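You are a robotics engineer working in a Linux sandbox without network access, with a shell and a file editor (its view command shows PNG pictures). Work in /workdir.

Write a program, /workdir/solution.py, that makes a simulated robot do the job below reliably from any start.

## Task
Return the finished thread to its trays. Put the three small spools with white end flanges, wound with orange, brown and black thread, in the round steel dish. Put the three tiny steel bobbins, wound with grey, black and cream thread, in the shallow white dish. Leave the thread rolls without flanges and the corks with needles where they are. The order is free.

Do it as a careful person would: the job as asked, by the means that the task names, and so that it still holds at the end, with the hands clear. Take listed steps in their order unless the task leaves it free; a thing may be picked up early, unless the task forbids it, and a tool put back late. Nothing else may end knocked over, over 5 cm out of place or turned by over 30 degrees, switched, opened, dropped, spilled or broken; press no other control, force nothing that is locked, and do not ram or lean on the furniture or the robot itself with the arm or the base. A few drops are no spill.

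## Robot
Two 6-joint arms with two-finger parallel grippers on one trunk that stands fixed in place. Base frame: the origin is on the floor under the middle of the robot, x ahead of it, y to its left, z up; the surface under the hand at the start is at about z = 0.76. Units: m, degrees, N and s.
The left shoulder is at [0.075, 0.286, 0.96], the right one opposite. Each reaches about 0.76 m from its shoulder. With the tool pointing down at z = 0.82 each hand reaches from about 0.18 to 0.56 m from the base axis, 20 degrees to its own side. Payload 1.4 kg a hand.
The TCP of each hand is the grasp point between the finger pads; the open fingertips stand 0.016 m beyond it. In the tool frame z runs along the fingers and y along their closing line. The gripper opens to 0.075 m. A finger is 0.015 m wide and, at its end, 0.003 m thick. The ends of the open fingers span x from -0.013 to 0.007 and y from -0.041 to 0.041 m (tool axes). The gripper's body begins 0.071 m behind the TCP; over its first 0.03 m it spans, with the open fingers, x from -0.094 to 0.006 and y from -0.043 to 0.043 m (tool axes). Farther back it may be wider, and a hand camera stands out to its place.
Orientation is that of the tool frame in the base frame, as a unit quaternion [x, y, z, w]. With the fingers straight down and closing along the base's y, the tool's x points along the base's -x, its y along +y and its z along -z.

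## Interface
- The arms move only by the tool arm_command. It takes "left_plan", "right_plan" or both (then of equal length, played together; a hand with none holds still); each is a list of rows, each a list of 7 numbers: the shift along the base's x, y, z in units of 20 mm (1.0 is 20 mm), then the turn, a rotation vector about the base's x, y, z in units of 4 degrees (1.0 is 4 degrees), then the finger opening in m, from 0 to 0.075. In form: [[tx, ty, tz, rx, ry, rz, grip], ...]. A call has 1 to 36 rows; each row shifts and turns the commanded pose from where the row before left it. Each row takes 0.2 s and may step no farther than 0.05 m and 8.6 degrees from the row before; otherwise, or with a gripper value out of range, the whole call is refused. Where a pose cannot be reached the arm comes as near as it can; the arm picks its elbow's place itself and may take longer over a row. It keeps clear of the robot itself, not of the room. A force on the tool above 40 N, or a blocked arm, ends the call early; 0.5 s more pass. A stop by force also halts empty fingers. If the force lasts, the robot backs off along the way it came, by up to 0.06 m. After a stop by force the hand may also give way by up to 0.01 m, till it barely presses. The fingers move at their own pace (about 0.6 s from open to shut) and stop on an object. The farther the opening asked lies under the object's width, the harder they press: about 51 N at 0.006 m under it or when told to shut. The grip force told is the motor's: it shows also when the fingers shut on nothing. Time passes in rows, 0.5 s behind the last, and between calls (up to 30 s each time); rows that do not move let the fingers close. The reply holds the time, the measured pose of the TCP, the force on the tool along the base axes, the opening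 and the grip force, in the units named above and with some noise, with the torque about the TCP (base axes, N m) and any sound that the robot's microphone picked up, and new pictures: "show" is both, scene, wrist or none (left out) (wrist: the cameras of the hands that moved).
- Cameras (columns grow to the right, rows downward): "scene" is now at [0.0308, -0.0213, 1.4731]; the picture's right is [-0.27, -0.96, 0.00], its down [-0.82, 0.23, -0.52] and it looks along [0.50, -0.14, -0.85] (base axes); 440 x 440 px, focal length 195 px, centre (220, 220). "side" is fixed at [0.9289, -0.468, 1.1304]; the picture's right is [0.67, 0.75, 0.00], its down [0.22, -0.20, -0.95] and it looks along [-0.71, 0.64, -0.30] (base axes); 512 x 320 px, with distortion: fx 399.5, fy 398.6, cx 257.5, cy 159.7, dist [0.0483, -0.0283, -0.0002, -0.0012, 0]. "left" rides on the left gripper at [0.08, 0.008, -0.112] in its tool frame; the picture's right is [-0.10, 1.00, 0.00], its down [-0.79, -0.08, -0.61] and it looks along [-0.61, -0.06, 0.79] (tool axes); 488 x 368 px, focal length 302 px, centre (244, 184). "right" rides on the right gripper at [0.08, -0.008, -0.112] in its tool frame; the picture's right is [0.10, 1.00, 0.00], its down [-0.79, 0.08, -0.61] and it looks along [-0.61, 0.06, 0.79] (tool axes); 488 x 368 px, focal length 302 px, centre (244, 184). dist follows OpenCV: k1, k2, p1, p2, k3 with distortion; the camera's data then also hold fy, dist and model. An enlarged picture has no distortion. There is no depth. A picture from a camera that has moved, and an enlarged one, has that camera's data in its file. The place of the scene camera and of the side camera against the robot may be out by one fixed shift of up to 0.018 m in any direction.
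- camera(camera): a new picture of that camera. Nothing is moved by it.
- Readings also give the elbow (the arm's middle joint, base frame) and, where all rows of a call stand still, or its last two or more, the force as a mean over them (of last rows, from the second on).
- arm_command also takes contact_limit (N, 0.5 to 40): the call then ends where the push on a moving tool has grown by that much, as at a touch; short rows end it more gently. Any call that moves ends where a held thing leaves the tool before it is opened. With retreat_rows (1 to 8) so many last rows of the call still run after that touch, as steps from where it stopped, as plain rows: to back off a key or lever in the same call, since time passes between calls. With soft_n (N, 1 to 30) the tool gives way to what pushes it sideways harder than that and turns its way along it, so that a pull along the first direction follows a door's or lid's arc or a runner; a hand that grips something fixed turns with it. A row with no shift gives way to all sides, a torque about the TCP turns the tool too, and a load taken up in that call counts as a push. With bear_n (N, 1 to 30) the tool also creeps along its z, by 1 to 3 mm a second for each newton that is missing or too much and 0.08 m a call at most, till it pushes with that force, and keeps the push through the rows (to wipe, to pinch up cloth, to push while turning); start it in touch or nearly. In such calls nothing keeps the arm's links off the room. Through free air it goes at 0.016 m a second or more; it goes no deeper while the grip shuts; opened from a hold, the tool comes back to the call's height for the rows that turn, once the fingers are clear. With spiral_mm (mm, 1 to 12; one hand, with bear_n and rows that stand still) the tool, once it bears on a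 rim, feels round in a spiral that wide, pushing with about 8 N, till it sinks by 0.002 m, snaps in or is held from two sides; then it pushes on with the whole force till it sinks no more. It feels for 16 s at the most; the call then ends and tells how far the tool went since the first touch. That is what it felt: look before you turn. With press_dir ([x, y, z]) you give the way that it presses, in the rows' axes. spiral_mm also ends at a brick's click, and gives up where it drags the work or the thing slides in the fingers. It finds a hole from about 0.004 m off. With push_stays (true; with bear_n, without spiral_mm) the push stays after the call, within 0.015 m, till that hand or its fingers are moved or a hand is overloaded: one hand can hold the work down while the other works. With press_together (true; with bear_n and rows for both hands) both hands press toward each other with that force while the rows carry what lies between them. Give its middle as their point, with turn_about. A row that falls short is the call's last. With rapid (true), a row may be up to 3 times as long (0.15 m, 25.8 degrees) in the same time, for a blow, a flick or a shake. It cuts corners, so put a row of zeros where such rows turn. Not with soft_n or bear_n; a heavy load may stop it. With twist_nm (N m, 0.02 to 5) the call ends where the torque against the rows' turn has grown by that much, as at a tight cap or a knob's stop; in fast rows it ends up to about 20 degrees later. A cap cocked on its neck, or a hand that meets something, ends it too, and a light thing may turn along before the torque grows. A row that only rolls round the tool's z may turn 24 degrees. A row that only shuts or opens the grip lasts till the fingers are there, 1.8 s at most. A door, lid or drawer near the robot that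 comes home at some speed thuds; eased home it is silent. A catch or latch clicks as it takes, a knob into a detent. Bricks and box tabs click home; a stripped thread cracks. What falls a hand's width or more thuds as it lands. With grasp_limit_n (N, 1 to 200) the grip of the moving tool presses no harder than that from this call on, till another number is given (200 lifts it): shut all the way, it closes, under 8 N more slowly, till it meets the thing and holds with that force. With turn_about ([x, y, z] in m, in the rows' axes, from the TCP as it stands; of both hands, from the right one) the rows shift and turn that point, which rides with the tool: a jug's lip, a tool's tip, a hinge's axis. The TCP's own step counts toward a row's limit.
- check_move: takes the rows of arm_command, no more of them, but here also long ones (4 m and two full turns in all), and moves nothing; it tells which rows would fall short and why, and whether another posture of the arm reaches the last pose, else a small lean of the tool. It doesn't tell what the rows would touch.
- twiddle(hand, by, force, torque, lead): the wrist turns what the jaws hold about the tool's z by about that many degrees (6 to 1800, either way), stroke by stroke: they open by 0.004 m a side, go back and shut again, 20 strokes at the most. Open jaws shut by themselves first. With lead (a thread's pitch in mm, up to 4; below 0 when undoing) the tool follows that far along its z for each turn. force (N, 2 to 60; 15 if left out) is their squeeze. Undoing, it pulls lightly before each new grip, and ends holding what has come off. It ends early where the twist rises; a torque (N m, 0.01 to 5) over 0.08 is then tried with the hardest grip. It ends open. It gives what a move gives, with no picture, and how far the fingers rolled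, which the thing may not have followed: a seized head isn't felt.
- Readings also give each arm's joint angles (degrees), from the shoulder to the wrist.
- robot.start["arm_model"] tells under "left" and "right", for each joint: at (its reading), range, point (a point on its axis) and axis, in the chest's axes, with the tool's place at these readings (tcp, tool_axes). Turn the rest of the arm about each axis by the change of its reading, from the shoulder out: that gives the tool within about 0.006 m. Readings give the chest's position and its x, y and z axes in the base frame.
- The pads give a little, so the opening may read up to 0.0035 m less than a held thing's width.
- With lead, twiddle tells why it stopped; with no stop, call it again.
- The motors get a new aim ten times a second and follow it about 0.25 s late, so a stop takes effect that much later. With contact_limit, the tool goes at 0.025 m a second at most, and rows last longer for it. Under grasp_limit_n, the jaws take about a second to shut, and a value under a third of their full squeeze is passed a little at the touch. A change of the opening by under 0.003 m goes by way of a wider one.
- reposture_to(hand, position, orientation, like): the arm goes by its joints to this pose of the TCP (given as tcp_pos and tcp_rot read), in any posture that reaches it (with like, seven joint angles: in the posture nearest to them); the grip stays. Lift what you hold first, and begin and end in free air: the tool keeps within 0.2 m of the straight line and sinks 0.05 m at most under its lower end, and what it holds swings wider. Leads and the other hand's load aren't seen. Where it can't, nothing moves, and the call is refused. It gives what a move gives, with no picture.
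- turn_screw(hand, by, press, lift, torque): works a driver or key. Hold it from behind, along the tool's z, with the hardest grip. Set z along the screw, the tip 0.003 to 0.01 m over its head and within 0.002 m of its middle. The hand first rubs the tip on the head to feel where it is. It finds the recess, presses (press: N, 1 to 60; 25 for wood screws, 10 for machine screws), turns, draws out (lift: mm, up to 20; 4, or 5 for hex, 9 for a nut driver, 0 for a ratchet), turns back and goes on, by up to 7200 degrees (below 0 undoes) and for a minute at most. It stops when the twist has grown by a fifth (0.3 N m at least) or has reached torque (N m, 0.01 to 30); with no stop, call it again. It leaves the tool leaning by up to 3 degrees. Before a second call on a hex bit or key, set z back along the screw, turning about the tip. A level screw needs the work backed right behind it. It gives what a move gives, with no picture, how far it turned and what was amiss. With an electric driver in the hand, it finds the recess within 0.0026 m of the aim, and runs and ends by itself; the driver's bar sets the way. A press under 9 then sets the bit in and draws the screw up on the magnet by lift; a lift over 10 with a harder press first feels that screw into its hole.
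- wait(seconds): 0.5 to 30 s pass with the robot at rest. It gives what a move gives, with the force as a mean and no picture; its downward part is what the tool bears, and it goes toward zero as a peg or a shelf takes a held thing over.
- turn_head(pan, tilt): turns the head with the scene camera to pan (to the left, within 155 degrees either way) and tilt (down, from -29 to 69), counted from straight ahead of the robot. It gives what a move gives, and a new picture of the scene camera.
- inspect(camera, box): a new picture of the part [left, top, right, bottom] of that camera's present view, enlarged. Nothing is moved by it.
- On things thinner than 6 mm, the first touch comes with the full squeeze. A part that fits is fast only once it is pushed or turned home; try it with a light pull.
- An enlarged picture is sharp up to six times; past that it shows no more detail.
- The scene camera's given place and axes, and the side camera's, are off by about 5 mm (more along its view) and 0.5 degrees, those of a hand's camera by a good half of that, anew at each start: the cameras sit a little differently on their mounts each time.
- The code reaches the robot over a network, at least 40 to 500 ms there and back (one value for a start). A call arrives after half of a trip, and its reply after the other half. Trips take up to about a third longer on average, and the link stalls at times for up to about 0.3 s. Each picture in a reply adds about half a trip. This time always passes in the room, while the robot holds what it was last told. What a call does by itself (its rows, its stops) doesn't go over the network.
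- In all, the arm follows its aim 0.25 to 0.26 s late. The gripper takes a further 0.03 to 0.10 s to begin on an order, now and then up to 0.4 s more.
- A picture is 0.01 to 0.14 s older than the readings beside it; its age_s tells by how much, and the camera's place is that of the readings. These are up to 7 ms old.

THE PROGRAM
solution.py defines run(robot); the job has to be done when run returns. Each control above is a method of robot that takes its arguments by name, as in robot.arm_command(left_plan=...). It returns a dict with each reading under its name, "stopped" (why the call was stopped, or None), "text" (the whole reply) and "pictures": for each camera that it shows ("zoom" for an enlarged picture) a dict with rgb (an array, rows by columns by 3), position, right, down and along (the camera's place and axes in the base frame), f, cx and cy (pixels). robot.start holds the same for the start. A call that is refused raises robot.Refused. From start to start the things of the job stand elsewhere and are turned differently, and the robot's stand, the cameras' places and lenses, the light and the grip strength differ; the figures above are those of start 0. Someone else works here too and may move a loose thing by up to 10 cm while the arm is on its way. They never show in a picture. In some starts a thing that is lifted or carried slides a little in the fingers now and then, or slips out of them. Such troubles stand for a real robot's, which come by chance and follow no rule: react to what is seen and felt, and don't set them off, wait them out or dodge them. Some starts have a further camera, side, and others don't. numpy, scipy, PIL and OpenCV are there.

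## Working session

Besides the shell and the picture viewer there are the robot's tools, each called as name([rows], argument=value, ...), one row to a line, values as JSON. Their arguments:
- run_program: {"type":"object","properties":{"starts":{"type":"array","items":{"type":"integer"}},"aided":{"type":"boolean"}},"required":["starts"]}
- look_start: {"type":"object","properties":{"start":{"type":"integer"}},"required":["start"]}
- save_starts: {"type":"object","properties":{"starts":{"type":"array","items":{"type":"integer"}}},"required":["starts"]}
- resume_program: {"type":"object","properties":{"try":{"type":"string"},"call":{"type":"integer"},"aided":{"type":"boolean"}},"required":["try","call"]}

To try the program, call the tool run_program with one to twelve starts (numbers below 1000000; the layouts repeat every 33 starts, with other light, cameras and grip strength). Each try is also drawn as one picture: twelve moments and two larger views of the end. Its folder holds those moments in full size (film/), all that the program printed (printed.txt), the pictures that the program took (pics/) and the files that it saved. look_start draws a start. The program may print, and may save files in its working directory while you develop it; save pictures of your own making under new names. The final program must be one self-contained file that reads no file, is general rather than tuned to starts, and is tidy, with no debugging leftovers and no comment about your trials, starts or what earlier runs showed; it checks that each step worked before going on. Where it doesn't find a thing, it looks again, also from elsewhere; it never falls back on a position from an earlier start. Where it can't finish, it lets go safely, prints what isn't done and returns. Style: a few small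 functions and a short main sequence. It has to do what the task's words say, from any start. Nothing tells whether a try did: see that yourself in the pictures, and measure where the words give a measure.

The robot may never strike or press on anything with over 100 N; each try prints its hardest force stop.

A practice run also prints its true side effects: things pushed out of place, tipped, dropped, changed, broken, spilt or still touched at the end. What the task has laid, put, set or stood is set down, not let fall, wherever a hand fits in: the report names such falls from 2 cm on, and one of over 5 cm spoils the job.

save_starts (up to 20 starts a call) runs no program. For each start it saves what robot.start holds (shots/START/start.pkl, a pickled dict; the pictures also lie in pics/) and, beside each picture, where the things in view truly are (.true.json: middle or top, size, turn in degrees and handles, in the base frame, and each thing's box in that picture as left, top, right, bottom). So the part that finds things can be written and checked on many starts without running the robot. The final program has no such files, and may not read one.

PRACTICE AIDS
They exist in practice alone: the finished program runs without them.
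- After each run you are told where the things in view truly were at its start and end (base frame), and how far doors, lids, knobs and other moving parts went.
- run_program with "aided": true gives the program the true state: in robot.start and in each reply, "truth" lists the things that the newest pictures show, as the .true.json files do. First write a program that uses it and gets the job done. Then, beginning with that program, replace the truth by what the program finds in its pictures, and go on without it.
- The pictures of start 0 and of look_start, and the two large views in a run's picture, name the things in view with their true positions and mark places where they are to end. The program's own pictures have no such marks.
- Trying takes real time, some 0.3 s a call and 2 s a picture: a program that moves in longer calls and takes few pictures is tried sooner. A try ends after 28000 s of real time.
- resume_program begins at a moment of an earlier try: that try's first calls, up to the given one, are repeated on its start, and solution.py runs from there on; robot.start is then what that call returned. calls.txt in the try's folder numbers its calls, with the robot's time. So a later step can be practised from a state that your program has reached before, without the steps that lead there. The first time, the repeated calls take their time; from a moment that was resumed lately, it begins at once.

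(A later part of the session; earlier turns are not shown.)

View /workdir/v/a.png

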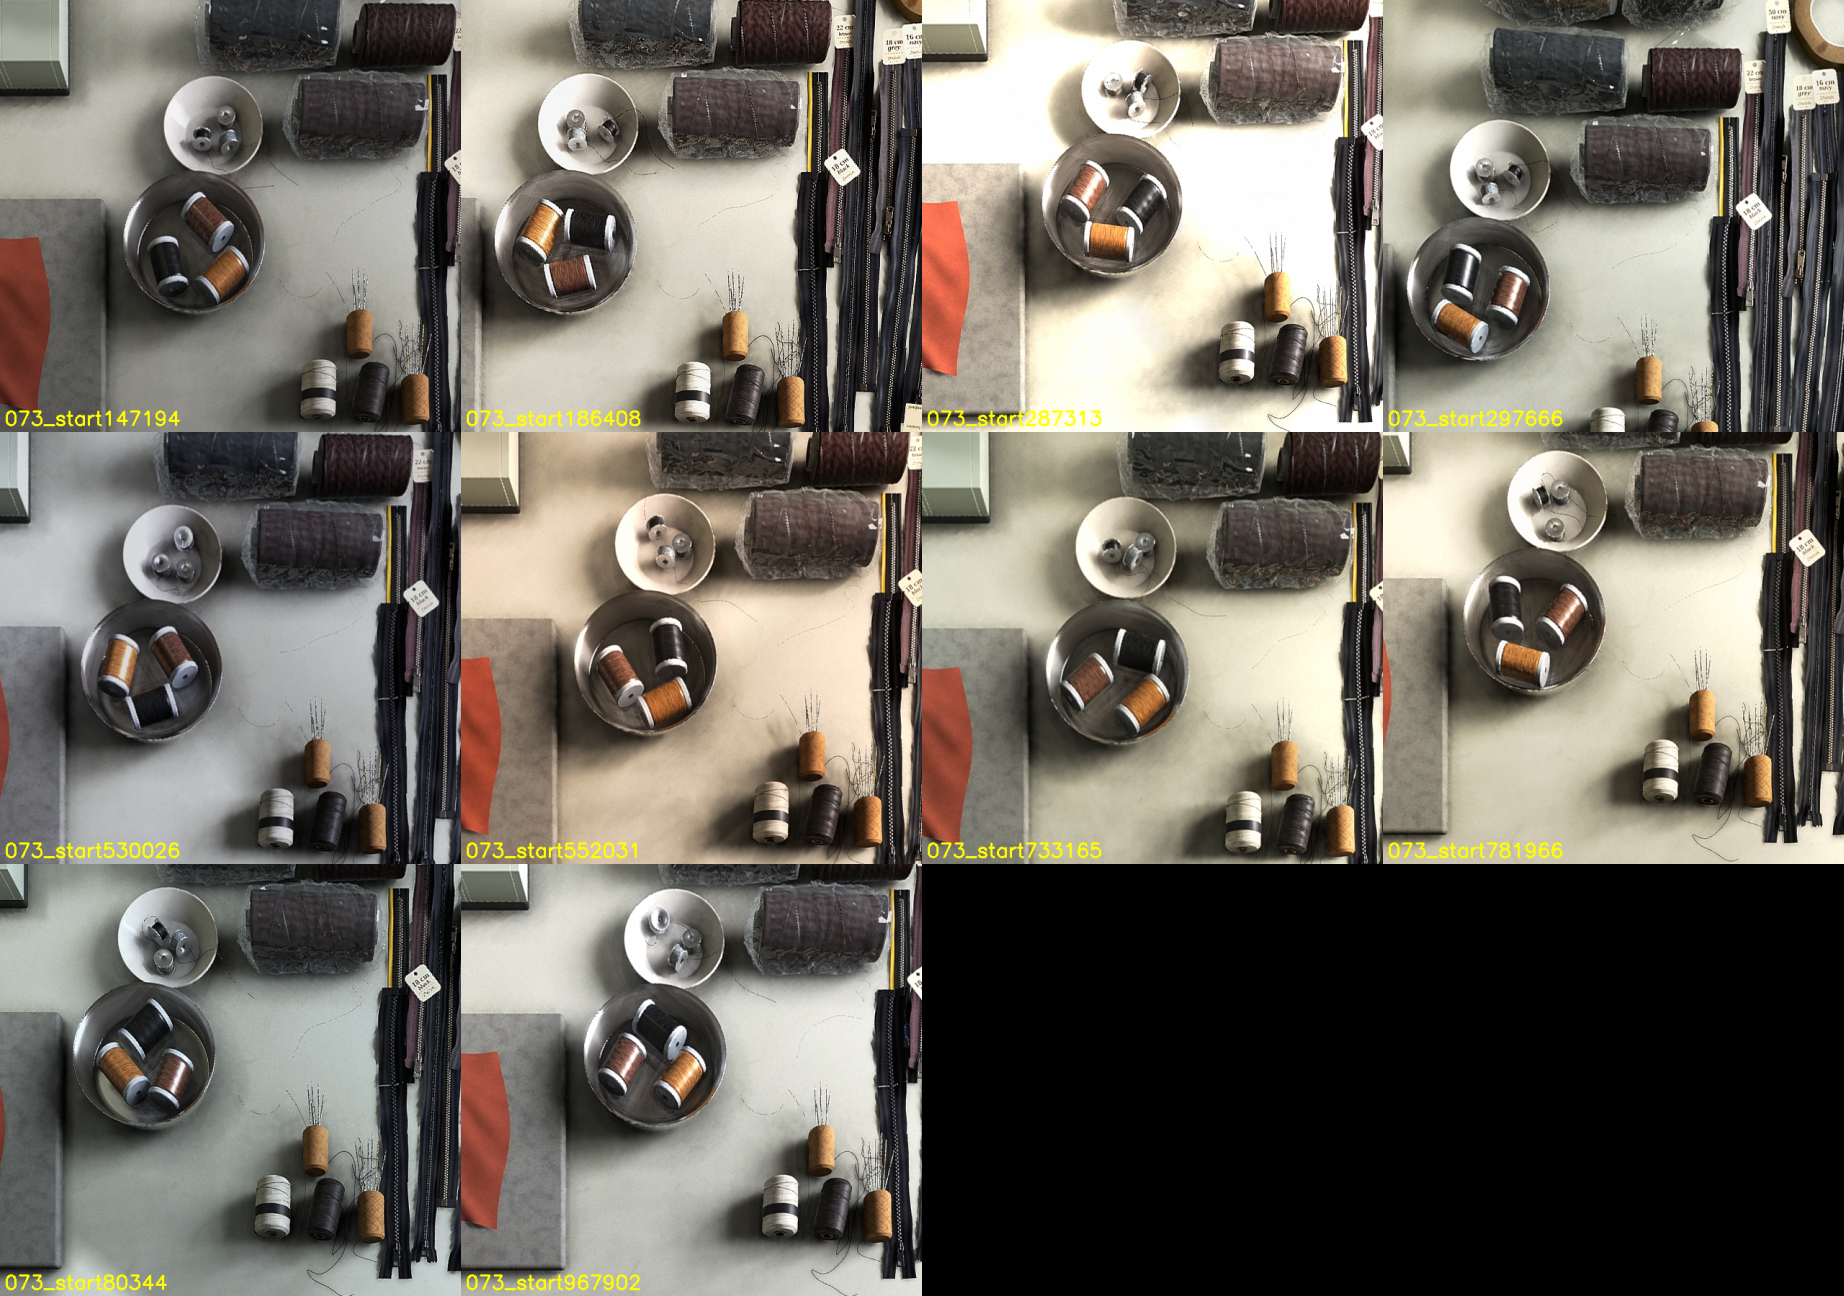

